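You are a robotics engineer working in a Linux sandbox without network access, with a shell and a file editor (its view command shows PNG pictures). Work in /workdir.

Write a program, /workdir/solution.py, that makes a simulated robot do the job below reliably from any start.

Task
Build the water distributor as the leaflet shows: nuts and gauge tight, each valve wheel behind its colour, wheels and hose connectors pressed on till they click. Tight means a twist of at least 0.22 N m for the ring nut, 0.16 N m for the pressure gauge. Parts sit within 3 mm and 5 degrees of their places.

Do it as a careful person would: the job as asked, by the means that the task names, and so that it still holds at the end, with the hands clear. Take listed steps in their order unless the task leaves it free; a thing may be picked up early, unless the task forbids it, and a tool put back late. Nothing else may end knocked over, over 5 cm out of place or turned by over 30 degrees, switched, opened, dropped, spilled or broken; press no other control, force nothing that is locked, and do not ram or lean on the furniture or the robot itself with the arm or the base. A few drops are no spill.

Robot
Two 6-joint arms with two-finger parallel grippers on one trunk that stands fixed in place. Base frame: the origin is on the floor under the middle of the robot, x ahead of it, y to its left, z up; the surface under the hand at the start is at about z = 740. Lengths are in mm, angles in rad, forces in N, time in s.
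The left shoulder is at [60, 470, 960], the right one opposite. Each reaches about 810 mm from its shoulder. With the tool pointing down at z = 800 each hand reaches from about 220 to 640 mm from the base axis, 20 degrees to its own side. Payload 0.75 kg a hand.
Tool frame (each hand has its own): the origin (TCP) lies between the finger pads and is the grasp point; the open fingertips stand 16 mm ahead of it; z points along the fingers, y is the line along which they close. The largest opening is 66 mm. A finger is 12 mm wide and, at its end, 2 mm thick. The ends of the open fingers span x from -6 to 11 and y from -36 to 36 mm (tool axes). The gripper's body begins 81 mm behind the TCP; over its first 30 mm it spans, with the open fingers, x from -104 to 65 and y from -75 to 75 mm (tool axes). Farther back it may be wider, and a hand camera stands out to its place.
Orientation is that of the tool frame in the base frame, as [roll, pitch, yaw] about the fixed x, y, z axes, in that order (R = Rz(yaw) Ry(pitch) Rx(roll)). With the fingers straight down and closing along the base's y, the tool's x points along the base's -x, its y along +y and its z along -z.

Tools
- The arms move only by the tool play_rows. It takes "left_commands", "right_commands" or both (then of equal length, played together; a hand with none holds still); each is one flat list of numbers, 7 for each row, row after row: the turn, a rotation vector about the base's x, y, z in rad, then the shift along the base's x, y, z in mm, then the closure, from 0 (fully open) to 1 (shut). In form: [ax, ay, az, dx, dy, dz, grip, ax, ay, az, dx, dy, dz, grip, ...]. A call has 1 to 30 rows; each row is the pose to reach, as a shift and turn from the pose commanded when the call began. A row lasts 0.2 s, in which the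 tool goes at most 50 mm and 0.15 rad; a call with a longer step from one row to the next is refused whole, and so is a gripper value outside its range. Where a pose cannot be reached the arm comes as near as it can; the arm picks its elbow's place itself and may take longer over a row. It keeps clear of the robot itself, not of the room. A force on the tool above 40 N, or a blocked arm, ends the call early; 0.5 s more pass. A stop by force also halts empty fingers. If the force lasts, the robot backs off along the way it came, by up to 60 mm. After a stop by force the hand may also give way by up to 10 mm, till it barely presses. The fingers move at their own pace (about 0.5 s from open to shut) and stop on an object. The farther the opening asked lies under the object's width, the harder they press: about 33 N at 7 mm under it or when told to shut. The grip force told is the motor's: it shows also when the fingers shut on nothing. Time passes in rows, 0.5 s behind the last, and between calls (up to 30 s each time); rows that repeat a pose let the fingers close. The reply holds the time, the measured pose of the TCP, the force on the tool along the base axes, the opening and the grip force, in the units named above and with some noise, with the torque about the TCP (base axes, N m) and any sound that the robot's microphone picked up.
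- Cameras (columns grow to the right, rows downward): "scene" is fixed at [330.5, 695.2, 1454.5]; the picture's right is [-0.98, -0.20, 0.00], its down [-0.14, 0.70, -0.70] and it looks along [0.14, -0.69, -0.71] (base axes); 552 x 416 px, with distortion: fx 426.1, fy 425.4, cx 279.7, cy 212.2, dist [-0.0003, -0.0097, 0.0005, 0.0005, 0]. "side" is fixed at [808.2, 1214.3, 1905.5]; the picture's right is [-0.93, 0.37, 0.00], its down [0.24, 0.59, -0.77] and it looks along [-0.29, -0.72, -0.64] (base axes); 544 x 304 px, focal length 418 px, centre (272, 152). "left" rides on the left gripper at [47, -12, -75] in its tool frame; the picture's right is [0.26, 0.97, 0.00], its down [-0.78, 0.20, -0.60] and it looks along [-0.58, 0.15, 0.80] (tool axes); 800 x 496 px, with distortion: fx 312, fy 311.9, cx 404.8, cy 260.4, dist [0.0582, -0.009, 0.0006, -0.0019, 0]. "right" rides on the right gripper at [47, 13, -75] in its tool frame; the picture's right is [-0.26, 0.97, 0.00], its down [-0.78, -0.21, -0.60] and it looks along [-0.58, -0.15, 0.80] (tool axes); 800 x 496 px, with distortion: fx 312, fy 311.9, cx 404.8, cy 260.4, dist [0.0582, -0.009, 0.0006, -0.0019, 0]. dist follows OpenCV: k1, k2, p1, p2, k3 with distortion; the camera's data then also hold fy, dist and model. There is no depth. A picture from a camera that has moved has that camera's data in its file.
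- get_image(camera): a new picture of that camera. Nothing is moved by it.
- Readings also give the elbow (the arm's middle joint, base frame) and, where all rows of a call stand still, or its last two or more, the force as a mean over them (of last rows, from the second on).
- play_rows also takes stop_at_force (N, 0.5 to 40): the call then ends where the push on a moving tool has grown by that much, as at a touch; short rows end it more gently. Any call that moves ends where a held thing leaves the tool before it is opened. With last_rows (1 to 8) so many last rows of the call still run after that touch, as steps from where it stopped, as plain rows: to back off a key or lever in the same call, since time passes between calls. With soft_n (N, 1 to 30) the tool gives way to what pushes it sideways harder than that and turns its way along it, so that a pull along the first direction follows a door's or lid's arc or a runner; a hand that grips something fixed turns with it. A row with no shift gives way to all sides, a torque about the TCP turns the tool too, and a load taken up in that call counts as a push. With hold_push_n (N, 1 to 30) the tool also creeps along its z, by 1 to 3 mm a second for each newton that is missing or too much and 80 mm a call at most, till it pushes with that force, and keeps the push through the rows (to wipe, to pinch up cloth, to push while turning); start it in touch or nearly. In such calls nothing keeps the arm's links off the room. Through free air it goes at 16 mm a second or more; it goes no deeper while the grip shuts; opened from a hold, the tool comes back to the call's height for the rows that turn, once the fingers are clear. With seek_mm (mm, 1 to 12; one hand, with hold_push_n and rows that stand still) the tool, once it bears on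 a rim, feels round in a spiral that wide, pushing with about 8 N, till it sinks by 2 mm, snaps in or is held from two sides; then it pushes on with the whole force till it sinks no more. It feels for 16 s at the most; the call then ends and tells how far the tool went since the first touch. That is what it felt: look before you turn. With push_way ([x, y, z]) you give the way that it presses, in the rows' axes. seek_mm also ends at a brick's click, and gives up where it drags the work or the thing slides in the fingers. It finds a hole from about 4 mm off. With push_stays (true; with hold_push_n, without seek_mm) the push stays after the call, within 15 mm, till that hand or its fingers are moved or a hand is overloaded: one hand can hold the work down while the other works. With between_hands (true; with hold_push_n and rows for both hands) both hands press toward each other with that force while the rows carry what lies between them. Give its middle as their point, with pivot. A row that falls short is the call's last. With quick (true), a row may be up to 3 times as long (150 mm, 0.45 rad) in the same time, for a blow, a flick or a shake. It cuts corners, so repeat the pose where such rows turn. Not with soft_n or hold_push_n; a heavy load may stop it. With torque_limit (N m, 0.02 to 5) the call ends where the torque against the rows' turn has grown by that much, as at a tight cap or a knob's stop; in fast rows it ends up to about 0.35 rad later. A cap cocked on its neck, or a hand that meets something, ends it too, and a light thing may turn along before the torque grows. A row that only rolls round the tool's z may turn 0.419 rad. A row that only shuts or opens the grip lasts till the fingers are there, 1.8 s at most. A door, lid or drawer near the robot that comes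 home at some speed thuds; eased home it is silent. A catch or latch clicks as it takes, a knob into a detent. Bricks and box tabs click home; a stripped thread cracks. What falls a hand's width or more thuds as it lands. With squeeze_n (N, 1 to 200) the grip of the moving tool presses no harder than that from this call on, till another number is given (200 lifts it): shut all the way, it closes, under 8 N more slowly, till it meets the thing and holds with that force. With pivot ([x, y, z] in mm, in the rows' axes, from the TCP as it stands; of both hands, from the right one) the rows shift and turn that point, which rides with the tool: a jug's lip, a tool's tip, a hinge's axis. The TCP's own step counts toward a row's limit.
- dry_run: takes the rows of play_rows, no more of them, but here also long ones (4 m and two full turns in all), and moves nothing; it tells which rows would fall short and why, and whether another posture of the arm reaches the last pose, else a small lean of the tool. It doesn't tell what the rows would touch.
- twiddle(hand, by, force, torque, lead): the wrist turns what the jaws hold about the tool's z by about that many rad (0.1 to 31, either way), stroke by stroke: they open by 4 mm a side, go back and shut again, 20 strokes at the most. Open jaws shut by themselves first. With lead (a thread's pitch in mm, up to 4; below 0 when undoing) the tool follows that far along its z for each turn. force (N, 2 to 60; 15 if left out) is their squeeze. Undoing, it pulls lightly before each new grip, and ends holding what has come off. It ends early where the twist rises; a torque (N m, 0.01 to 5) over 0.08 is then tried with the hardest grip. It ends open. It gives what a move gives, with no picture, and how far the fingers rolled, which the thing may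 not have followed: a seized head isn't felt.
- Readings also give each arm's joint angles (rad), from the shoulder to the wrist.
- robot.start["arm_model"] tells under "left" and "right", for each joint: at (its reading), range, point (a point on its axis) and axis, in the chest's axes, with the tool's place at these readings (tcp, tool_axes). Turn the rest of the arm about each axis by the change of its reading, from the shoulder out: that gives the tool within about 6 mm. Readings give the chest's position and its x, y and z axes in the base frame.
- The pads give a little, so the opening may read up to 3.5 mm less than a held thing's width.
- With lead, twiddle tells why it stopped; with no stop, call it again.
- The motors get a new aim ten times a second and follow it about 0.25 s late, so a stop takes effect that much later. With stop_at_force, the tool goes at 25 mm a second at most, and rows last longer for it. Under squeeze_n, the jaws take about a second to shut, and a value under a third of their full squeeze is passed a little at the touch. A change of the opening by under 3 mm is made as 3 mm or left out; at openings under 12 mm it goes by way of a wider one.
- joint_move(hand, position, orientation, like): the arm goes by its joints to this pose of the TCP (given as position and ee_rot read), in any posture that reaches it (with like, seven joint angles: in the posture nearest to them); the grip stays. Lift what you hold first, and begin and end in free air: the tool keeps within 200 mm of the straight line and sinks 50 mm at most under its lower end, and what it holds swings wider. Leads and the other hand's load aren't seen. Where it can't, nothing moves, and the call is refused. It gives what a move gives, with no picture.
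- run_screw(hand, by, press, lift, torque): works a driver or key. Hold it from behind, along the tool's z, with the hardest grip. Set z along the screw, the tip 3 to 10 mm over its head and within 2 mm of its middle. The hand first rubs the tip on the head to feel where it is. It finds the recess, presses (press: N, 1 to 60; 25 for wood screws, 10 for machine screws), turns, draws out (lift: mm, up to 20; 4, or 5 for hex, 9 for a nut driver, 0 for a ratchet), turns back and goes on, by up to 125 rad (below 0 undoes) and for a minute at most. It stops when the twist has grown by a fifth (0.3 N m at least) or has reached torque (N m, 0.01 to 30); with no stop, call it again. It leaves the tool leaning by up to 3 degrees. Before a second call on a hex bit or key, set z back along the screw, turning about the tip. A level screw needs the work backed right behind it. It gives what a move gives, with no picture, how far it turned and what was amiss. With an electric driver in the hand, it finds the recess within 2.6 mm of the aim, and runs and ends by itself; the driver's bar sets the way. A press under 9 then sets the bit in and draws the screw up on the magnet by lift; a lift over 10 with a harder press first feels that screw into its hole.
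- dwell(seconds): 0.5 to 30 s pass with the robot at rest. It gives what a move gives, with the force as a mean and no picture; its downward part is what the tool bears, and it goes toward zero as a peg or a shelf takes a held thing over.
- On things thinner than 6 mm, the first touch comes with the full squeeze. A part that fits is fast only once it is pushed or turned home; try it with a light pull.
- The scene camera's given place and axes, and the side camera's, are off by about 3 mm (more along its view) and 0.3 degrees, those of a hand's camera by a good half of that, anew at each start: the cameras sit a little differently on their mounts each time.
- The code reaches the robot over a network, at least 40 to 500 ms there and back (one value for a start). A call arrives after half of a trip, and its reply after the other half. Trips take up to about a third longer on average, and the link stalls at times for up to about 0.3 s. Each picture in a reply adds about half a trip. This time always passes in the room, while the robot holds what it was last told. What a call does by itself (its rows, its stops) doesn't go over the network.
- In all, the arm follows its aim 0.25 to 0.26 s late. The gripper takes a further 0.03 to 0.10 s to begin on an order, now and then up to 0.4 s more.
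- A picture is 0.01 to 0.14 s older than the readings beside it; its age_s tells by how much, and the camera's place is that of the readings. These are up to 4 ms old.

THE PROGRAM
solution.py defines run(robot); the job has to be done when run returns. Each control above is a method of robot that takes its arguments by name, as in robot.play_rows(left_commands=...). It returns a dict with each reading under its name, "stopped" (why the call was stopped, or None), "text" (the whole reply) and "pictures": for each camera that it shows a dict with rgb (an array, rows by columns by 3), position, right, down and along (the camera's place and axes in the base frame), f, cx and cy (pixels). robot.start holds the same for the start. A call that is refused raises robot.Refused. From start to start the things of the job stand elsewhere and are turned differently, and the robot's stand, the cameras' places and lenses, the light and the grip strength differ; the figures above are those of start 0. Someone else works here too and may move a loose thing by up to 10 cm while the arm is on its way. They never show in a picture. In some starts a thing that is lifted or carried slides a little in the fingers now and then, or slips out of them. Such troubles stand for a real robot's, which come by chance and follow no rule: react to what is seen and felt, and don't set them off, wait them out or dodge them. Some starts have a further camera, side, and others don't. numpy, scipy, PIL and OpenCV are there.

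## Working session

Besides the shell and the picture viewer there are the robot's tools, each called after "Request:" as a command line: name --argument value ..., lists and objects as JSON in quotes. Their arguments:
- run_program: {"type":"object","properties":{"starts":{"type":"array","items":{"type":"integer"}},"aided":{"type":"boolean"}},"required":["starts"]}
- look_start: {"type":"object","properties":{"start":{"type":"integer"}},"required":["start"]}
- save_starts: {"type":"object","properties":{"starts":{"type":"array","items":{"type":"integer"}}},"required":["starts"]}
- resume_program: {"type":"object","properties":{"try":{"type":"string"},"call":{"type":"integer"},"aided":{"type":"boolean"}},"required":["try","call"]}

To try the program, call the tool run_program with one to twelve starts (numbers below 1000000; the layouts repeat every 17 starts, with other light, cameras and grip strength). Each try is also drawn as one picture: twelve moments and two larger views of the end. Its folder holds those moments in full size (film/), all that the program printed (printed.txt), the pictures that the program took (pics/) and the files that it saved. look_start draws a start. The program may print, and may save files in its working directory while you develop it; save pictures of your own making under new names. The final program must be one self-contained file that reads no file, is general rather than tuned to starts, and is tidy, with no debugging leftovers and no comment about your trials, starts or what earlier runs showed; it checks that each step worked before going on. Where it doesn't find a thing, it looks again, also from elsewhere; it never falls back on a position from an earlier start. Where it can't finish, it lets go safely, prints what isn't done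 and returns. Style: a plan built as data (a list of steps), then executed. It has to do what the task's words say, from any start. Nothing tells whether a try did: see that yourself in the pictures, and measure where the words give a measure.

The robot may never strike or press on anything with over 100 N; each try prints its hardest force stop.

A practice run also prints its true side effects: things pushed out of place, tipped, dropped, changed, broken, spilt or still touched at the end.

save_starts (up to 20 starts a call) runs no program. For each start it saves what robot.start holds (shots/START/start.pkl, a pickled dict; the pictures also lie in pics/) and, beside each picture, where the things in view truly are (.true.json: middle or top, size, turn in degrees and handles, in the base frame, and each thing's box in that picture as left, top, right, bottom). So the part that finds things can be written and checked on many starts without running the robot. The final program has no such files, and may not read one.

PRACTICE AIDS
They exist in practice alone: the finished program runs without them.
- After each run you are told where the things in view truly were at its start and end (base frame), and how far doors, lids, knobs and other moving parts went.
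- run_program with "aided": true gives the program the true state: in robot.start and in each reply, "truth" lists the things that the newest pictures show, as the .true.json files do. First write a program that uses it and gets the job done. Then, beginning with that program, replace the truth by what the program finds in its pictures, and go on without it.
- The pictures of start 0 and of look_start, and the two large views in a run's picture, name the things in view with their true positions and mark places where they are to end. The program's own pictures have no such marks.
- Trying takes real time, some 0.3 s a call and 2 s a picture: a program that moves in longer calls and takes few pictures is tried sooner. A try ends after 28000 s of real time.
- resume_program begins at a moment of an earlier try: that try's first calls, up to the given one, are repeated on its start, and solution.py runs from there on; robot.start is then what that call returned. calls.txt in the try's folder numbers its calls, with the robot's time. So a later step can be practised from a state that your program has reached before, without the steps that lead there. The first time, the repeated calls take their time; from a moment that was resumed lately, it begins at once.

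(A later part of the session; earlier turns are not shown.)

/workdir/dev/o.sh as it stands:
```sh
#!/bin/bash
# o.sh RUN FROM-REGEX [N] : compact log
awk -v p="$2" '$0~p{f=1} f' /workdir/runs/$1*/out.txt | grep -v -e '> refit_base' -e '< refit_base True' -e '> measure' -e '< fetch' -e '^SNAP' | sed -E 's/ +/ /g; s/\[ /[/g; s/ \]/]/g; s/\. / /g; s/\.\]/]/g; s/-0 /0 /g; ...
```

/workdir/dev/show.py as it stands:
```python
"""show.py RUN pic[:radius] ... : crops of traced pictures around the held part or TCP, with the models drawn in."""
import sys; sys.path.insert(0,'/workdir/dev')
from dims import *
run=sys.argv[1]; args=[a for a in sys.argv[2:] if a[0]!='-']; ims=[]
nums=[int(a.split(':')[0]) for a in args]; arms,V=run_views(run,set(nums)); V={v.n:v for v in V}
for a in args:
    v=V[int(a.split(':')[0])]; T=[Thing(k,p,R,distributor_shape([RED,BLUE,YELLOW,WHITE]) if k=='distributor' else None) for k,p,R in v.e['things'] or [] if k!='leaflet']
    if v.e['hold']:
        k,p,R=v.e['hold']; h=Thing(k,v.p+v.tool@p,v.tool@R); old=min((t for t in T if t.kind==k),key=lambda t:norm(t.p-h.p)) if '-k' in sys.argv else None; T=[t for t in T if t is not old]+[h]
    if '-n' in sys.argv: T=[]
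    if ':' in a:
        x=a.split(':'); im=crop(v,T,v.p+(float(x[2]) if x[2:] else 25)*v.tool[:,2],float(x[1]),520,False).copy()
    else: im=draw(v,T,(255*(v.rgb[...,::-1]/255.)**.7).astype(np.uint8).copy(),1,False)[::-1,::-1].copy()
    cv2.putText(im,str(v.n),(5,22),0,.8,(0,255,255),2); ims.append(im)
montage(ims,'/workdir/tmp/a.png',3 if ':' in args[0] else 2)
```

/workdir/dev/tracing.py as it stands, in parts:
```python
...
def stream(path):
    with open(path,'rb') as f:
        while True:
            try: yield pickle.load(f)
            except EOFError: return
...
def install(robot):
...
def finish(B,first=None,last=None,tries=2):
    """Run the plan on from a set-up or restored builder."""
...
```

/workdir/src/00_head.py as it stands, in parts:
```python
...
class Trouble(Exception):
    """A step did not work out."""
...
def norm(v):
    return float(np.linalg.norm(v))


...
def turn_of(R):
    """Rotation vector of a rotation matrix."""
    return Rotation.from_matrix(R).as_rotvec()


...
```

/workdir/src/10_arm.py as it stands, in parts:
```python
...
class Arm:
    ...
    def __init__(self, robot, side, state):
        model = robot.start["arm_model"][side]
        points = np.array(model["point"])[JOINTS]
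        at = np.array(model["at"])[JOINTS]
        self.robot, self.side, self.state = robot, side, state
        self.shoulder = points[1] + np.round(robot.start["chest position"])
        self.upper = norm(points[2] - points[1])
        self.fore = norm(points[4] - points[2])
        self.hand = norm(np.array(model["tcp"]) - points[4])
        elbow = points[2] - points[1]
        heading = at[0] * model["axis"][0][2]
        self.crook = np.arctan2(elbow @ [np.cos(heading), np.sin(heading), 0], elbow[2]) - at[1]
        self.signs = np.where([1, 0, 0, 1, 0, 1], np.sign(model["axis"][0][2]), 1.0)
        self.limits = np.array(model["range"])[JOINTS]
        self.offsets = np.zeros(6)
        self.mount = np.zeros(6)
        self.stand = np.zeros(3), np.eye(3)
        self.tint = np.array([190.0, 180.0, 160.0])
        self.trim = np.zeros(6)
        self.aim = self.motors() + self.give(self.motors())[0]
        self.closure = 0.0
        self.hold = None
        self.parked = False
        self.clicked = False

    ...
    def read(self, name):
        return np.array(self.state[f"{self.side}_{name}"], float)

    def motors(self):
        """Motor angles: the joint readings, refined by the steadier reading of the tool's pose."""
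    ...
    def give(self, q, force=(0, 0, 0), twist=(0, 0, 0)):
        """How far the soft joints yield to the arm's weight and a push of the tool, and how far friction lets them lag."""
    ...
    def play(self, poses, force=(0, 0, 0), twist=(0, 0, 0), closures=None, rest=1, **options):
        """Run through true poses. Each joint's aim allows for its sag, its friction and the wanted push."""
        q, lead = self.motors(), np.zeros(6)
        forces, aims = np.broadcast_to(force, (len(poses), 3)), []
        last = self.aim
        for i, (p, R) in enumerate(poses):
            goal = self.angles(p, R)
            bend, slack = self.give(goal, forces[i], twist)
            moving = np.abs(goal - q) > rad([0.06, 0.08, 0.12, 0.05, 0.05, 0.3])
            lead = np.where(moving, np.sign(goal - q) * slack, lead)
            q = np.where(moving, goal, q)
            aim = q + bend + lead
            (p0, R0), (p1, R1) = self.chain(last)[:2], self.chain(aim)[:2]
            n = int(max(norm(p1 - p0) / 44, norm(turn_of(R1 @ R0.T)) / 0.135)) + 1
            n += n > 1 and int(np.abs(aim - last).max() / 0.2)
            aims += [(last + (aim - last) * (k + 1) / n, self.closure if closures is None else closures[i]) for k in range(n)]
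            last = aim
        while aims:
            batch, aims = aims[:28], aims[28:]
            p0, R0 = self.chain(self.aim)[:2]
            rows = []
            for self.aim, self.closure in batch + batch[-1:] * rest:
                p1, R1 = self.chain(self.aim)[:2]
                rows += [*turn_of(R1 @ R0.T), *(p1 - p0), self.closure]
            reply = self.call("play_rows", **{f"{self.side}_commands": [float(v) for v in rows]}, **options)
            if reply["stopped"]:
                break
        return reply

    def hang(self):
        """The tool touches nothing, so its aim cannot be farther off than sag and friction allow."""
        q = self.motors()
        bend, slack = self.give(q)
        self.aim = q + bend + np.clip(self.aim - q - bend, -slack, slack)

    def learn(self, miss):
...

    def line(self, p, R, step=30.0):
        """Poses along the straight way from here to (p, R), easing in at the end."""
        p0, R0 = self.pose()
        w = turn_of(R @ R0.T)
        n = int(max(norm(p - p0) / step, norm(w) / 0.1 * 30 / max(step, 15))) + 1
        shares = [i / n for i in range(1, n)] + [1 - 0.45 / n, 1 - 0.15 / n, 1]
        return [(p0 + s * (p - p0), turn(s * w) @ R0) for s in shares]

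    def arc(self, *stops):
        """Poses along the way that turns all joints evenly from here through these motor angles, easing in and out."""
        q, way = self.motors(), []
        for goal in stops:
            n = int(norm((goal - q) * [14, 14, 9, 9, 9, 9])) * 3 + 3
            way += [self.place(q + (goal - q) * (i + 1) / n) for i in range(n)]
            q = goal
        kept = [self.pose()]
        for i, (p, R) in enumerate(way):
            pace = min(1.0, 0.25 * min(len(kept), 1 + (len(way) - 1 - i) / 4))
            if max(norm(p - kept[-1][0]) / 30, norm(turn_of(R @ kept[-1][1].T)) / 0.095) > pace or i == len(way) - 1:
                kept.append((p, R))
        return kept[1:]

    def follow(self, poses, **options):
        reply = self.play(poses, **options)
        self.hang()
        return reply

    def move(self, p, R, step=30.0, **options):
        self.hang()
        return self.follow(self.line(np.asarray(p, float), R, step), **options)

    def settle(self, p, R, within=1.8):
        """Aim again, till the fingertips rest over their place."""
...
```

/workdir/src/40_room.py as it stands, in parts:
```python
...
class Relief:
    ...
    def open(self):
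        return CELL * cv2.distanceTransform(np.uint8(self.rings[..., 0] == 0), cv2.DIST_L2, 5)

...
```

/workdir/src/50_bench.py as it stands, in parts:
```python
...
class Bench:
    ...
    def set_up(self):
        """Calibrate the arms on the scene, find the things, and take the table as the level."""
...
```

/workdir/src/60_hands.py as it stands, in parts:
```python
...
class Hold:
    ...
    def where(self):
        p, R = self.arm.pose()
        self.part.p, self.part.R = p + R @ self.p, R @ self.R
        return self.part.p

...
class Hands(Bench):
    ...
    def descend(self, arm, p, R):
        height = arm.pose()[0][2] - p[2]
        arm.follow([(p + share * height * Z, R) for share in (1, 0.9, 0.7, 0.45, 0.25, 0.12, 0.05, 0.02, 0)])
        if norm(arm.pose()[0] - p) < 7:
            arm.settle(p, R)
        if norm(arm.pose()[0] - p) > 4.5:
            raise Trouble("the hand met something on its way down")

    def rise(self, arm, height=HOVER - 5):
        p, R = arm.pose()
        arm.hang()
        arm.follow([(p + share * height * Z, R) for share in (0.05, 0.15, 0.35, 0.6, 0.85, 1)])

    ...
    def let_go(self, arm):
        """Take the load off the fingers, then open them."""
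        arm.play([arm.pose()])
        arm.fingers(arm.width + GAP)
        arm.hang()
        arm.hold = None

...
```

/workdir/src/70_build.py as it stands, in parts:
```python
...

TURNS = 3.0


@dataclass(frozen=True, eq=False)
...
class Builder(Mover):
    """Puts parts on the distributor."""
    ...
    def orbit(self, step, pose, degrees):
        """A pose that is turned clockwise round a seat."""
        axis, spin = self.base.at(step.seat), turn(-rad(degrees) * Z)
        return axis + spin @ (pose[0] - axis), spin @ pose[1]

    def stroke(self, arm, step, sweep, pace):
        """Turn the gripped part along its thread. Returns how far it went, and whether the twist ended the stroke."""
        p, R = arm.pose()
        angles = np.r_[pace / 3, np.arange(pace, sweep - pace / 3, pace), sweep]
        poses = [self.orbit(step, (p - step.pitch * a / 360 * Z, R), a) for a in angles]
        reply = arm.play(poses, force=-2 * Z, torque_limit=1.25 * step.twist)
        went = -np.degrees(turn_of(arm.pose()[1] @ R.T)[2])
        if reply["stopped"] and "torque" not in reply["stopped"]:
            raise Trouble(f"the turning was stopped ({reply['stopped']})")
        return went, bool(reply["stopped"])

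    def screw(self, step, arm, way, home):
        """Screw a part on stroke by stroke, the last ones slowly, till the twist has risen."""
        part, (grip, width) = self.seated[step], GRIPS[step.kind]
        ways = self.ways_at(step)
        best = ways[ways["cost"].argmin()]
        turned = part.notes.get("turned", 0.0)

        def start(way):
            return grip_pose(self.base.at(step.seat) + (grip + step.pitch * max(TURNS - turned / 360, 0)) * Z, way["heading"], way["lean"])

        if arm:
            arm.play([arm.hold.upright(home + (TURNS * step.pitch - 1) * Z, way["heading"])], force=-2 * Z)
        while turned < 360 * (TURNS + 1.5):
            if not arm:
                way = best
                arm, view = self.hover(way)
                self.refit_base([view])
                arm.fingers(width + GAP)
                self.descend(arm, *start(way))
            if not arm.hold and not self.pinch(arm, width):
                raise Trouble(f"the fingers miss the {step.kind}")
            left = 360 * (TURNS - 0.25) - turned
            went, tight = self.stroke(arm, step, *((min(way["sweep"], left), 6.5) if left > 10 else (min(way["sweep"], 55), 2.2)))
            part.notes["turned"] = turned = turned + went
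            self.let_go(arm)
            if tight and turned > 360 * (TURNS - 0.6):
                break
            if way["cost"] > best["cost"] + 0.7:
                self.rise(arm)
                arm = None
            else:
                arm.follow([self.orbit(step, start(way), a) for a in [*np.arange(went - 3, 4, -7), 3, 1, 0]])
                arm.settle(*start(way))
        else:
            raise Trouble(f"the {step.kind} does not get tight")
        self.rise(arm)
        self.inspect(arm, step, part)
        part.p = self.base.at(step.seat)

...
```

```bash
cd /workdir && python3 - <<'E'
def sub(f,a,b):
    s=open(f).read(); assert s.count(a)==1,(f,a,s.count(a)); open(f,'w').write(s.replace(a,b))
f='src/10_arm.py'
sub(f,'''        q, lead = self.motors(), np.zeros(6)
''','''        q, lead, self.run = self.motors(), np.zeros(6), np.zeros(6)
''')
sub(f,'''            lead = np.where(moving, np.sign(goal - q) * slack, lead)
''','''            lead = np.where(moving, np.sign(goal - q) * slack, lead)
            self.run = self.run * (self.run * lead > 0) + moving * (goal - q)
''')
sub(f,'''    def hang(self):
        """The tool touches nothing, so its aim cannot be farther off than sag and friction allow."""
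        q = self.motors()
        bend, slack = self.give(q)
        self.aim = q + bend + np.clip(self.aim - q - bend, -slack, slack)
''','''    def hang(self, run=0.0):
        """The tool touches nothing, so sag and friction bound its aim; closely so for joints that have just run far one way."""
        q = self.motors()
        bend, slack = self.give(q)
        way = np.sign(run) * (np.abs(run) > 4 * slack)
        self.aim = q + bend + slack * (way + np.clip((self.aim - q - bend) / slack - way, np.abs(way) * 0.9 - 1.15, 1.15 - np.abs(way) * 0.9))
''')
sub(f,'''        reply = self.play(poses, **options)
        self.hang()
''','''        reply = self.play(poses, **options)
        self.hang(self.run * (not reply["stopped"]))
''')
sub(f,'''        self.trim = np.zeros(6)
''','''        self.trim, self.run = np.zeros(6), np.zeros(6)
''')
sub(f,'''    def move(self, p, R, step=30.0, **options):
        self.hang()
        return self.follow(self.line(np.asarray(p, float), R, step), **options)

''','')
s=open(f).read(); a=s.index('    def line('); b=s.index('    def arc('); open(f,'w').write(s[:a]+s[b:])
sub('src/60_hands.py','''        if norm(arm.pose()[0] - p) < 7:
''','''        if norm(arm.pose()[0] - p) < (7 if arm.read("ft_force")[2] > 7 else 13):
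''')
f='src/70_build.py'
s=open(f).read()
a=s.index('    def stroke('); b=s.index('    def screw(')
s=s[:a]+'''    def stroke(self, arm, step, sweep):
        """Turn the gripped part along its thread. Tells whether it went freely."""
        p, R = arm.pose()
        poses = [self.orbit(step, (p - step.pitch * a / 360 * Z, R), a) for a in np.r_[2, np.arange(6.5, sweep - 2, 6.5), sweep]]
        stopped = arm.play(poses, force=-2 * Z, torque_limit=0.3)["stopped"]
        if stopped and "torque" not in stopped:
            raise Trouble(f"the turning was stopped ({stopped})")
        return not stopped

    def tighten(self, arm, step, sweep):
        """Turn the gripped part a few degrees at a time. Tells whether the twist has got well over what is asked."""
        pose, angle, twists = arm.pose(), 0, [0.0]
        while angle < sweep + 6 * (twists[-1] > 0.1):
            angle += 2 if twists[-1] > 0.1 else 4
            arm.play([self.orbit(step, pose, angle)], force=-2 * Z, rest=2)
            twists.append(arm.read("ft_torque")[2] - FRICTION)
            if min(twists[-2] + 0.05, twists[-1]) > step.twist + 0.12 or min(twists[-6:]) > step.twist + 0.03:
                return True
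        return False

'''+s[b:]
a=s.index('            left = 360 * (TURNS - 0.25)'); b=s.index('            if way["cost"] > best["cost"] + 0.7:')
s=s[:a]+'''            left, before = 360 * TURNS - 45 - turned, arm.pose()[1]
            if free and left > 15:
                free = self.stroke(arm, step, min(way["sweep"], left))
            elif self.tighten(arm, step, way["sweep"] if free else 24):
                break
            else:
                free = True
            went = -np.degrees(turn_of(arm.pose()[1] @ before.T)[2])
            part.notes["turned"] = turned = turned + went
            self.let_go(arm)
'''+s[b:]
s=s.replace('''        turned = part.notes.get("turned", 0.0)
''','''        turned, free = part.notes.get("turned", 0.0), True
''').replace('''            raise Trouble(f"the {step.kind} does not get tight")
        self.rise(arm)''','''            raise Trouble(f"the {step.kind} does not get tight")
        self.let_go(arm)
        self.rise(arm)''').replace('''TURNS = 3.0
''','''TURNS = 3.0
FRICTION = 0.12
''')
open(f,'w').write(s)
sub('dev/tracing.py',' stroke ',' stroke tighten ')
E
grep -n "\.move(\|\.line(" src/*.py
cat > solution.py <<'E'
import sys; sys.path.insert(0,'/workdir/dev')
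from tracing import *
def run(robot):
    install(robot); B=Builder(robot); B.set_up(); finish(B,tries=2)
E
```

```text
(no output)
```

Request:
run_program --starts '[5,3]' --aided true

```text
start 5: the program ran to its end; ended at 2082 s after 875 calls; force stops 0; side effects: wd knob3 is still touched; picture: runs/040_start5/film.png
truly, at the start (base frame, mm): water distributor middle [444.0, 48.0, 767.0], turned -91.0 degrees; valve insert middle [429.0, 484.0, 761.0], turned 47.0 degrees; valve insert middle [567.0, 24.0, 761.0], turned 123.0 degrees; valve insert middle [265.0, 235.0, 761.0], turned 138.0 degrees; valve insert middle [427.0, 263.0, 761.0], turned 41.0 degrees; ring nut middle [313.0, 19.0, 747.0], turned 46.0 degrees; ring nut middle [296.0, -45.0, 747.0], turned -83.0 degrees; ring nut middle [399.0, -173.0, 747.0], turned -109.0 degrees; ring nut middle [305.0, -141.0, 747.0], turned -57.0 degrees; pressure gauge middle [298.0, 315.0, 755.0], turned -59.0 degrees; red valve wheel middle [500.0, 386.0, 749.0], turned -59.0 degrees; blue valve wheel middle [373.0, 304.0, 749.0], turned 6.0 degrees; yellow valve wheel middle [519.0, 287.0, 749.0], turned -117.0 degrees; white valve wheel middle [309.0, 389.0, 749.0], turned -74.0 degrees; hose connector middle [550.0, -69.0, 762.0], turned -85.0 degrees; hose connector middle [361.0, -295.0, 762.0], turned -74.0 degrees
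truly, at the end (base frame, mm): water distributor middle [444.0, 49.0, 767.0], turned -91.0 degrees; valve insert middle [476.0, -83.0, 800.0], turned 37.0 degrees; valve insert middle [477.0, -17.0, 800.0], turned 108.0 degrees; valve insert middle [478.0, 49.0, 800.0], turned 48.0 degrees; valve insert middle [479.0, 115.0, 800.0], turned -155.0 degrees; ring nut middle [479.0, 115.0, 792.0], turned -174.0 degrees; ring nut middle [478.0, 49.0, 792.0], turned -8.0 degrees; ring nut middle [476.0, -83.0, 792.0], turned -141.0 degrees; ring nut middle [477.0, -17.0, 792.0], turned -78.0 degrees; pressure gauge middle [480.0, 181.0, 793.0], turned -19.0 degrees; red valve wheel middle [479.0, 115.0, 820.0], turned 106.0 degrees; blue valve wheel middle [478.0, 49.0, 820.0], turned -98.0 degrees; yellow valve wheel middle [477.0, -17.0, 820.0], turned -58.0 degrees; white valve wheel middle [283.0, 16.0, 796.0], turned 45.0 degrees; hose connector middle [550.0, -69.0, 762.0], turned -85.0 degrees; hose connector middle [361.0, -295.0, 762.0], turned -74.0 degrees
insert 1: the insert is not where it was
insert 4: the hand did not arrive (None)
white wheel: the distributor is not where it was
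white wheel: the white wheel is not seen in the fingers
STOP white wheel failed 2 times
clear the white wheel is not seen in the fingers
done 12 cpu 61

start 3: the program ran to its end; ended at 1833 s after 920 calls; force stops 0; side effects: none; picture: runs/040_start3/film.png
truly, at the start (base frame, mm): water distributor middle [432.0, 49.0, 767.0], turned -93.0 degrees; valve insert middle [642.0, 239.0, 761.0], turned 133.0 degrees; valve insert middle [408.0, 479.0, 761.0], turned -165.0 degrees; valve insert middle [565.0, 13.0, 761.0], turned -18.0 degrees; valve insert middle [557.0, -111.0, 761.0], turned 6.0 degrees; ring nut middle [284.0, 38.0, 747.0], turned -103.0 degrees; ring nut middle [315.0, -54.0, 747.0], turned -89.0 degrees; ring nut middle [319.0, -114.0, 747.0], turned -101.0 degrees; ring nut middle [335.0, -182.0, 747.0], turned -108.0 degrees; pressure gauge middle [307.0, 339.0, 755.0], turned -99.0 degrees; red valve wheel middle [559.0, 335.0, 749.0], turned -134.0 degrees; blue valve wheel middle [386.0, 305.0, 749.0], turned 111.0 degrees; yellow valve wheel middle [475.0, 332.0, 749.0], turned -79.0 degrees; white valve wheel middle [347.0, 402.0, 749.0], turned -63.0 degrees; hose connector middle [533.0, -188.0, 762.0], turned -72.0 degrees; hose connector middle [414.0, -190.0, 762.0], turned -98.0 degrees
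truly, at the end (base frame, mm): water distributor middle [433.0, 49.0, 767.0], turned -93.0 degrees; valve insert middle [466.0, 48.0, 800.0], turned 148.0 degrees; valve insert middle [470.0, 114.0, 800.0], turned -4.0 degrees; valve insert middle [459.0, -84.0, 800.0], turned -16.0 degrees; valve insert middle [463.0, -18.0, 800.0], turned 17.0 degrees; ring nut middle [470.0, 114.0, 792.0], turned -99.0 degrees; ring nut middle [466.0, 48.0, 792.0], turned -16.0 degrees; ring nut middle [463.0, -18.0, 792.0], turned -5.0 degrees; ring nut middle [460.0, -84.0, 792.0], turned -1.0 degrees; pressure gauge middle [473.0, 180.0, 793.0], turned -102.0 degrees; red valve wheel middle [470.0, 114.0, 820.0], turned -90.0 degrees; blue valve wheel middle [466.0, 48.0, 820.0], turned 28.0 degrees; yellow valve wheel middle [463.0, -18.0, 820.0], turned 177.0 degrees; white valve wheel middle [459.0, -84.0, 820.0], turned -34.0 degrees; hose connector middle [533.0, -188.0, 762.0], turned -72.0 degrees; hose connector middle [414.0, -190.0, 762.0], turned -98.0 degrees
white wheel: the distributor is not where it was
hose connector 1: the distributor is not where it was
hose connector 1: the distributor is not where it was
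STOP hose connector 1 failed 2 times
done 13 cpu 70
```

```bash
cd /workdir; for s in 5 3; do echo == $s; grep -B5 -E '^ *! (pick|carry|measure|put_on)' runs/040_start$s/out.txt | grep -v -E 'refit_base|! (fetch|put_on)|> measure' | sed -E 's/ +/ /g' | cut -c1-160; done; grep -h 'fit distributor' runs/040_start*/out.txt | sed -E 's/.* e//' | sort -n | awk '{a[NR]=$1} END{for(i=1;i<=14;i++) printf "%s ",a[i]; print "...",a[int(NR/4)],a[int(NR/2)],NR}'
```

```text
== 5
 > pick insert[423.6 486.1 740. ] t0 <L [424. 486. 769.] h0 l-4 s-4 sw0 r-1 c0.2/0.2>
 . 171 R11 [ 265.9 -420.4 950.1] h-0.2 l-0.3 F [-1. 1. -3.] T [-0.03 -0.06 -0.04] w66.0 
 . 174 L12 [422.5 485.4 819.2] h0.1 l-3.9 F [-5. 0. 0.] T [-0.04 0. 0.08] w66.0 
 . pic 30 left 
 fit insert d [ 0.33 -1.33 0. ] [0. 0. 0.] e0.00
 ! pick the insert is not where it was
--
 . 522 L3 [467.4 507.9 751.2] h-150.3 l-35.9 F [ 0. -1. -1.] T [-0.03 0.03 -0.02] w12.7 
 . 525 L7 [492.8 519.5 798.7] h-150.7 l-35.5 F [ 4. -1. -4.] T [0.05 0. 0.05] w12.7 
 > carry L [5754]
 . 532 L30 [310.6 84.3 803.1] h-4.5 l56.8 F [0. 4. 3.] T [ 0.03 0.03 -0.08] w12.7 
 . 533 L7 [299.1 75.7 803.5] h-3.1 l58.2 F [-0. 5. 2.] T [ 0.06 0.01 -0.14] w12.7 left hand out of reach, approached as far as the arm can: row 2 (row 2: the ar
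 ! carry the hand did not arrive (None)
--
 . pic 124 left 
 pinch [ 3.26 -0. 8.85] slant 36.1 tilt 0.7 TRUE [479.0, -83.0, 870.0] tilt 1 (off [-0.1 -2.1 0.4])
 fit distributor d [0. 0. 0.] [-0. -0. -0.] e0.00
 ! carry the distributor is not where it was
> recover
 > carry L [16455]
 . 2073 L17 [282. 17.4 781.7] h0.0 l35.2 F [ 2. -7. -3.] T [-0.01 0.05 -0.05] w32.2 
 . pic 125 left 
 ! measure the white wheel is not seen in the fingers
 ! carry the white wheel is not seen in the fingers
--
. 2076 L7 [281.4 20.4 825.6] h0.1 l35.1 F [-0. 1. -4.] T [-0.09 -0.05 -0.01] w32.2 
> carry L [16455]
 . 2081 L5 [282.7 15.5 787.4] h-0.2 l36.0 F [-0. 2. 3.] T [0.04 0. 0.08] w32.2 
 . pic 126 left 
 ! measure the white wheel is not seen in the fingers
! carry the white wheel is not seen in the fingers
== 3
 . pic 69 left 
 pinch [3.76 0. 8.45] slant 35.6 tilt 1.3 TRUE [464.0, -88.0, 870.0] tilt 1 (off [-7.4 -3.2 0.1])
 fit distributor d [0. 0. 0.] [ 0. 0. -0.] e0.00
 ! carry the distributor is not where it was
--
 . pic 105 right 
 pinch [ 3.24 -0. 8.94] slant 40.1 tilt 0.4 
 fit distributor d [ 0.27 -0.03 0. ] [ 0. -0. -0.] e0.48
 ! carry the distributor is not where it was
--
 . pic 131 left 
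 pinch [4.66 0. 6.99] slant -8.0 tilt 0.2 
 fit distributor d [0. 0. 0.] [ 0. -0. 0.] e0.00
 ! carry the distributor is not where it was
0.00 0.00 0.00 0.48 0.78 0.82 0.82 0.82 0.83 0.83 0.83 0.83 0.85 0.86 ... 0.86 0.91 56
```

```bash
cd /workdir && python3 dev/show.py 040_start5 124 125 -k && cp tmp/a.png tmp/b.png && python3 dev/show.py 040_start3 105 131 -k && python3 -c "
import cv2,numpy as np
cv2.imwrite('tmp/a.png',np.vstack([cv2.imread('tmp/b.png'),cv2.imread('tmp/a.png')]))"; dev/o.sh 040_start5 'put_on insert 4' 40 | grep -v '^ *[0-9]* [LR][23] '
```

```text
> put_on insert 4
 > fetch insert [401]
 > pick insert[490.2 523.6 755.6] t105 <L [467 507 748] h215 l-36 s69 sw0 r-1 c1.7/1.7>
  511 L25 [468.1 505.2 805.2] h-144.9 l-35.5 F [0 0 1] T-0.02 w65.7 
  pic 70 left 
 fit insert d [0.26 0.28 0.21] [-0.57 0.79 -5.43] e0.93
  516 L10 [469.2 508.5 752.7] h-150.2 l-36.5 F [-3 1 4] T-0.04 w26.7 
  525 L7 [492.8 519.5 798.7] h-150.7 l-35.5 F [4 -1 -4] T0.05 w12.7 
 > carry L [5754]
  532 L30 [310.6 84.3 803.1] h-4.5 l56.8 F [0 4 3] T-0.08 w12.7 
  533 L7 [299.1 75.7 803.5] h-3.1 l58.2 F [0 5 2] T-0.14 w12.7 left hand out of reach, approached as far as the arm can: row 2 (row 2: the arm would meet the robot's body
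 ! carry the hand did not arrive (None)
 ! fetch the hand did not arrive (None)
! put_on the hand did not arrive (None)
> recover
  536 L7 [299 75.5 847.8] h-3.2 l58.2 F [0 -2 -4] T0.06 w12.7 
 > carry L [13999]
  545 L30 [288.4 236.3 795.7] h-71.5 l16.7 F [2 -1 2] T-0.01 w12.7 
  548 L14 [441.7 283.6 787.1] h-74.8 l60.2 F [1 0 2] T-0.05 w12.7 
  pic 71 left 
 pinch [2.92 0 11.75] slant 69.4 tilt 9.2 TRUE [445.0, 281.0, 806.0] tilt 8 (off [2.7 -0.4 -0])
 > set_down L [442 280 769] [3]
  552 L10 [440.8 284.3 741.8] h-74.8 l60.1 F [-4 0 3] T0.08 w12.7 
  558 L7 [441 281.3 815.3] h-75.0 l60.0 F [3 0 -5] T0.08 w26.7 
 < carry <L [442 280 769] h285 l60 s60 sw0 r3240 c1.8/1.8>
 > survey
  566 L27 [232.5 215.7 920.8] h-10.5 l14.7 F [4 -4 0] T-0.01 w65.7 
  pic 72 left 
  570 L13 [482.9 152.4 941.7] h-30.1 l35.3 F [-4 2 -0] T0.02 w65.7 
  pic 73 left 
  574 L9 [464.2 113.2 951.7] h-49.8 l35.0 F [-6 4 -1] T0.04 w65.7 
  pic 74 left 
```

View /workdir/tmp/a.png

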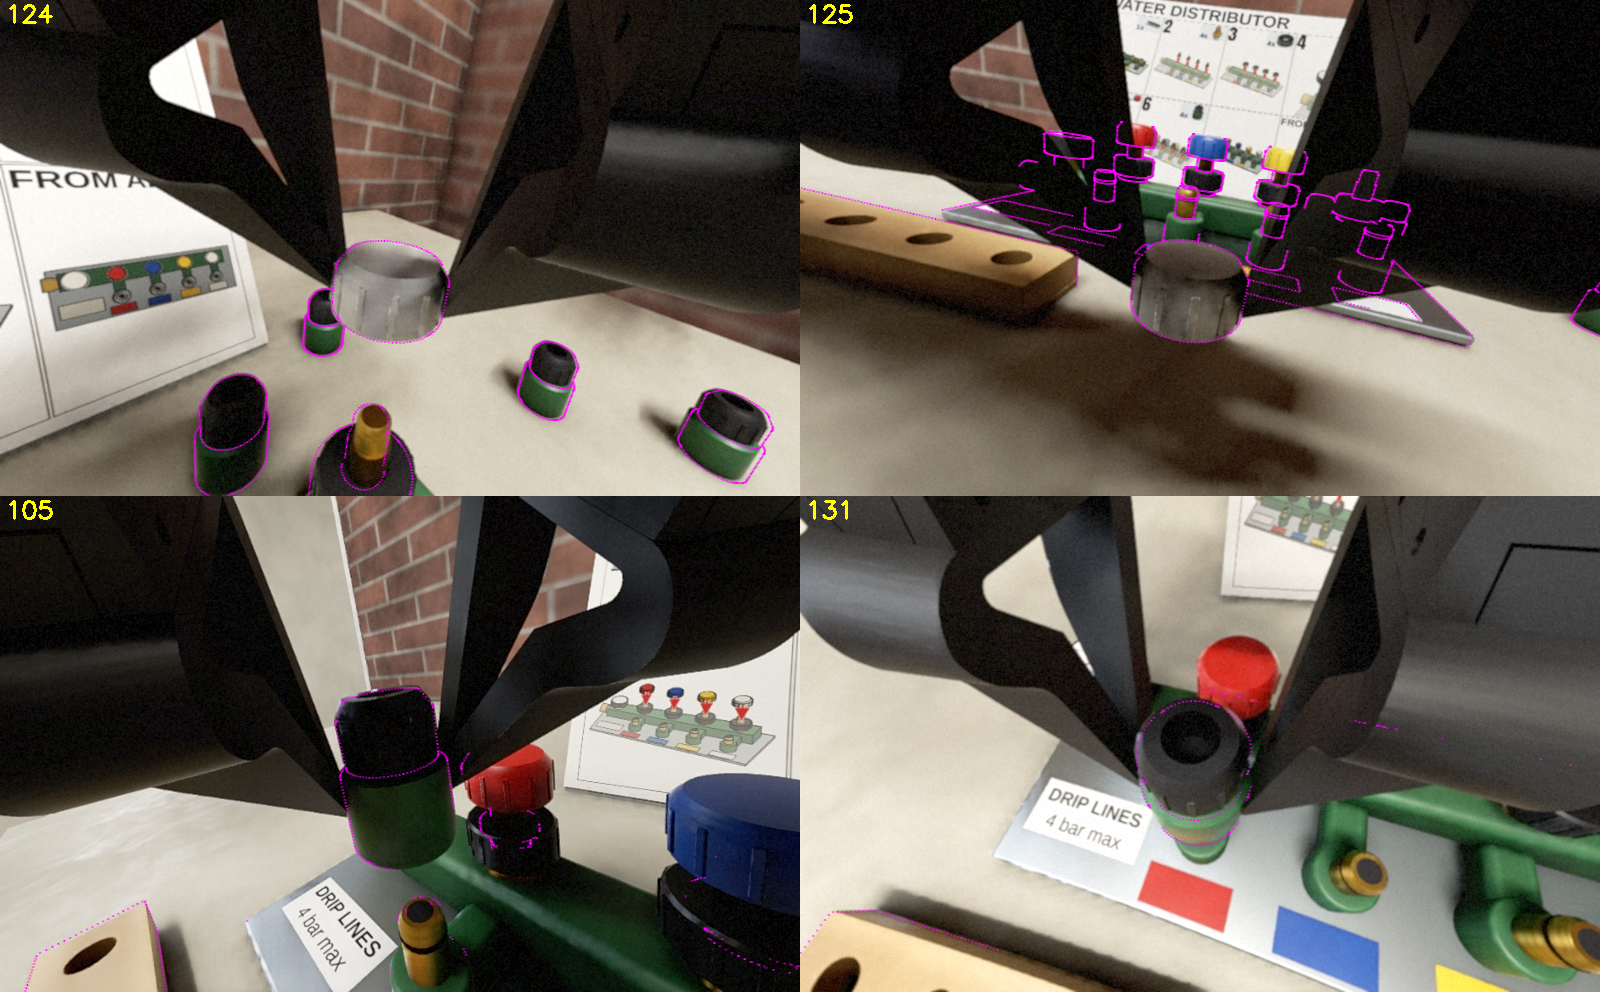

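```bash
cd /workdir && python3 - <<'E'
import sys; sys.path.insert(0,'/workdir/dev')
from tracing import *
last=None
for i,e in enumerate(stream('/workdir/runs/040_start3/views.pkl')):
    b=[t for t in e['things'] or [] if t[0]=='distributor']
    if b:
        s='%s %.1f tilt %.1f'%(np.round(b[0][1],1),np.degrees(np.arctan2(b[0][2][1,0],b[0][2][0,0])),angle(b[0][2][:,2],Z))
        if s!=last and i>58: print(i,s,[(t['centre'],t['yaw']) for t in e['truth'] if 'distr' in t['name']])
        last=s
E
grep -n -A14 '> take_stock' runs/040_start3/out.txt | grep -v '\. [0-9]' | cut -c1-330 | head -30; grep -A9 -E 'pic (66|67|68) ' runs/040_start3/out.txt | grep -E 'pic|fit |TRUE'| cut -c1-150
```

```text
59 [440.3  51.3 740. ] -92.4 tilt 0.0 [([432.0, 49.0, 767.0], -93.0)]
61 [439.6  51.  740. ] -92.5 tilt 0.0 [([432.0, 49.0, 767.0], -93.0)]
62 [439.9  50.9 740. ] -92.5 tilt 0.0 [([432.0, 49.0, 767.0], -93.0)]
64 [440.1  51.2 740. ] -92.6 tilt 0.0 [([433.0, 49.0, 767.0], -93.0)]
65 [440.3  51.  740. ] -92.6 tilt 0.0 [([433.0, 49.0, 767.0], -93.0)]
67 [440.2  50.9 740. ] -92.6 tilt 0.0 [([433.0, 49.0, 767.0], -93.0)]
68 [440.5  50.9 740. ] -92.6 tilt 0.0 [([433.0, 49.0, 767.0], -93.0)]
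101 [440.   50.9 740. ] -92.6 tilt 0.0 [([433.0, 49.0, 767.0], -93.0)]
103 [440.   50.6 740. ] -92.7 tilt 0.1 [([433.0, 49.0, 767.0], -93.0)]
104 [440.3  51.  740. ] -92.6 tilt 0.2 [([433.0, 49.0, 767.0], -93.0)]
130 [439.8  50.2 740. ] -93.0 tilt 0.6 [([433.0, 49.0, 767.0], -93.0)]
68:> take_stock (View View View View)
69- > refit_base (View View View View)
70- < refit_base True
71-  stock 17 distributor[439.9  50.7 740. ] t0 leaflet[638.  -52.7 742.4] t60 rack[329.3 182.8 740. ] t0 red wheel[565.2 338.4 739.9] t0 gauge[313.2 341.3 739.8] t0 nut[323.1 -52.1 740.1] t0 insert[572.6  16.3 740. ] t0 blue wheel[392.2 308.1 739.9] t0 nut[ 327.4 -111.4  740.2] t0 connector[ 533.7 -305.4  739.7] t0 connector[ 5
72-> put_on insert 1
73-SNAP insert 1 117.8 cpu 24
74- > fetch insert [446]
78-   . pic 30 left 
79-     fit insert d [-0.06  0.21 -0.  ] [ 0. -0. -0.] e0.90
--
1210: > take_stock (View View View View)
1211-  > refit_base (View View View View)
1212-  < refit_base True
1213-  stock 5 distributor[440.   50.9 740. ] t0 leaflet[638.  -52.7 742.4] t60 rack[329.1 182.7 739.8] t0 insert[477.2 117.4 779. ] t0 insert[474.2  51.4 778.9] t0 insert[471.3 -14.6 778.9] t0 insert[468.3 -80.6 778.8] t0 nut[477.2 117.4 784. ] t0 nut[474.2  51.4 783.9] t0 nut[471.3 -14.6 783.9] t0 nut[468.3 -80.6 783.8] t0 gau
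1214-> put_on white wheel
1215-SNAP white wheel 1614.9 cpu 54
1216- > fetch white wheel [457]
1219-   . pic 101 right 
--
1346: > take_stock (View View View View)
1347-  > refit_base (View View View View)
1348-  < refit_base True
1349-  stock 4 distributor[439.8  50.2 740. ] t1 leaflet[638.  -52.7 742.4] t60 rack[329.6 182.5 739.5] t0 insert[477.3 119.1 778.7] t1 insert[473.7  51.6 777.5] t1 insert[470.1 -16.  776.2] t1 insert[466.5 -83.6 775. ] t1 nut[477.3 119.2 783.5] t1 nut[473.7  51.6 782.3] t1 nut[470.1 -16.  781. ] t1 nut[466.5 -83.5 779.7] t1 gau
1350-> put_on hose connector 1
1351-SNAP hose connector 1 1782.4 cpu 66
1352- > fetch connector [522]
1356-   . pic 130 left 
1357-     fit connector d [-0.66  0.16 -0.  ] [ 0. -0.  0.] e0.73
    . pic 66 left 
     pinch [ 2.17 -0.    9.05] slant 28.8 tilt 1.1 TRUE [461.0, -18.0, 864.0] tilt 1 (off [-7.  -3.7  0.3])
      fit distributor d [-0.12 -0.12 -0.  ] [-0.    0.   -0.02] e0.92
  . pic 67 left 
     fit distributor d [ 0.3   0.04 -0.  ] [ 0.   -0.    0.05] e0.89
   seated TRUE [463.0, -18.0, 820.0] tilt 0 (off [-8.7 -3.5  0.9])
  > pick white wheel[351.9 405.  740. ] t0 <L [352. 405. 750.] h240 l36 s36 sw0 r-1 c0.6/0.6>
   . pic 68 left 
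     fit white wheel d [ 0.39 -0.48  0.01] [-0.  0. -0.] e0.88
    . pic 69 left 
```

```bash
cd /workdir && python3 - <<'E'
import sys; sys.path.insert(0,'/workdir/dev')
from tracing import *
last=None
for i,e in enumerate(stream('/workdir/runs/040_start5/views.pkl')):
    s=[(t['centre'],t['tilt']) for t in e['truth'] if 'insert' in t['name'] and t['centre'][1]>400]
    if s and s!=last: print(i,e['read']['clock'],s); last=s
E
for s in 5 3; do grep -E 'tighten|T \[' runs/040_start$s/out.txt | awk '/> tighten/{printf "\n%s %s %s %s:",$3,$4,$5,$6; f=1; next} /< tighten/{printf " %s",$3; f=0} f{match($0,/T \[[^]]*\]/); n=split(substr($0,RSTART+3,RLENGTH-4),a," "); printf " %s",a[n]}'; done; echo; grep -h -E 'SNAP' runs/040_start3/out.txt | tr '\n' ';'
```

```text
0 9.0 [([429.0, 484.0, 761.0], 0)]
30 174.0 [([479.0, 510.0, 751.0], 104)]

L ring nut 1: 0.09 0.16 0.1 0.1 0.17 0.1 0.1 0.11 0.09 0.14 0.21 0.35 0.33 0.37 0.42 0.35 0.31 0.25 0.17 0.4 0.54 0.6 True
L ring nut 2: 0.13 0.1 0.16 0.12 0.14 0.1 0.13 0.11 0.1 0.15 0.18 0.31 0.34 0.42 0.43 0.48 True
R ring nut 3: 0.11 0.15 0.11 0.08 0.1 0.09 0.07 0.05 0.07 0.17 0.21 0.29 0.43 0.35 0.33 0.59 0.59 True
R ring nut 4: 0.12 0.1 0.11 0.14 0.13 0.11 0.12 0.1 0.12 0.18 0.12 0.06 0.1 0.07 0.08 0.08 0.1 0.11 0.09 0.1 0.1 0.12 0.1 0.11 0.08 0.11 0.09 0.09 0.09 0.12 0.09 0.13 0.13 0.07 0.15 False
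R ring nut 4: 0.15 0.13 0.12 0.15 0.1 0.15 0.12 0.15 0.09 0.21 0.27 0.21 0.19 0.35 0.37 0.38 0.48 0.55 True
L pressure gauge 140.00: 0.14 0.14 0.17 0.15 0.23 0.22 0.3 0.29 0.29 0.34 0.38 0.4 0.4 0.41 True
L ring nut 1: 0.13 0.08 0.07 0.16 0.1 0.08 0.08 0.09 0.08 0.15 0.1 0.11 0.12 0.16 0.28 0.3 0.33 0.41 0.46 0.47 True
L ring nut 2: 0.13 0.17 0.11 0.12 0.13 0.08 0.06 0.06 0.03 0.03 0.16 0.23 0.22 0.36 0.53 0.49 True
R ring nut 3: 0.1 0.12 0.15 0.13 0.14 0.1 0.14 0.15 0.1 0.13 0.16 0.23 0.32 0.33 0.32 0.26 0.28 0.28 0.18 0.4 0.38 0.47 0.58 True
R ring nut 4: 0.13 0.14 0.12 0.08 0.04 0.12 0.12 0.11 0.08 0.13 0.24 0.23 0.22 0.38 0.47 0.38 0.4 0.31 0.32 0.23 0.19 0.47 0.48 True
L pressure gauge 140.00: 0.15 0.08 0.14 0.13 0.21 0.25 0.25 0.28 0.28 0.33 0.37 0.43 True
SNAP insert 1 117.8 cpu 24;SNAP insert 2 192.0 cpu 25;SNAP insert 3 234.6 cpu 26;SNAP insert 4 275.9 cpu 27;SNAP ring nut 1 358.7 cpu 28;SNAP ring nut 2 549.6 cpu 30;SNAP ring nut 3 719.0 cpu 32;SNAP ring nut 4 931.2 cpu 34;SNAP pressure gauge 1162.2 cpu 37;SNAP red wheel 1337.6 cpu 39;SNAP blue wheel 1380.4 cpu 39;SNAP yellow wheel 1427.8 cpu 40;SNAP white wheel 1466.6 cpu 41;SNAP white wheel 1614.9 cpu 54;SNAP hose connector 1 1655.9 cpu 55;SNAP hose connector 1 1782.4 cpu 66;SNAP end 1810.0 cpu 67;
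```

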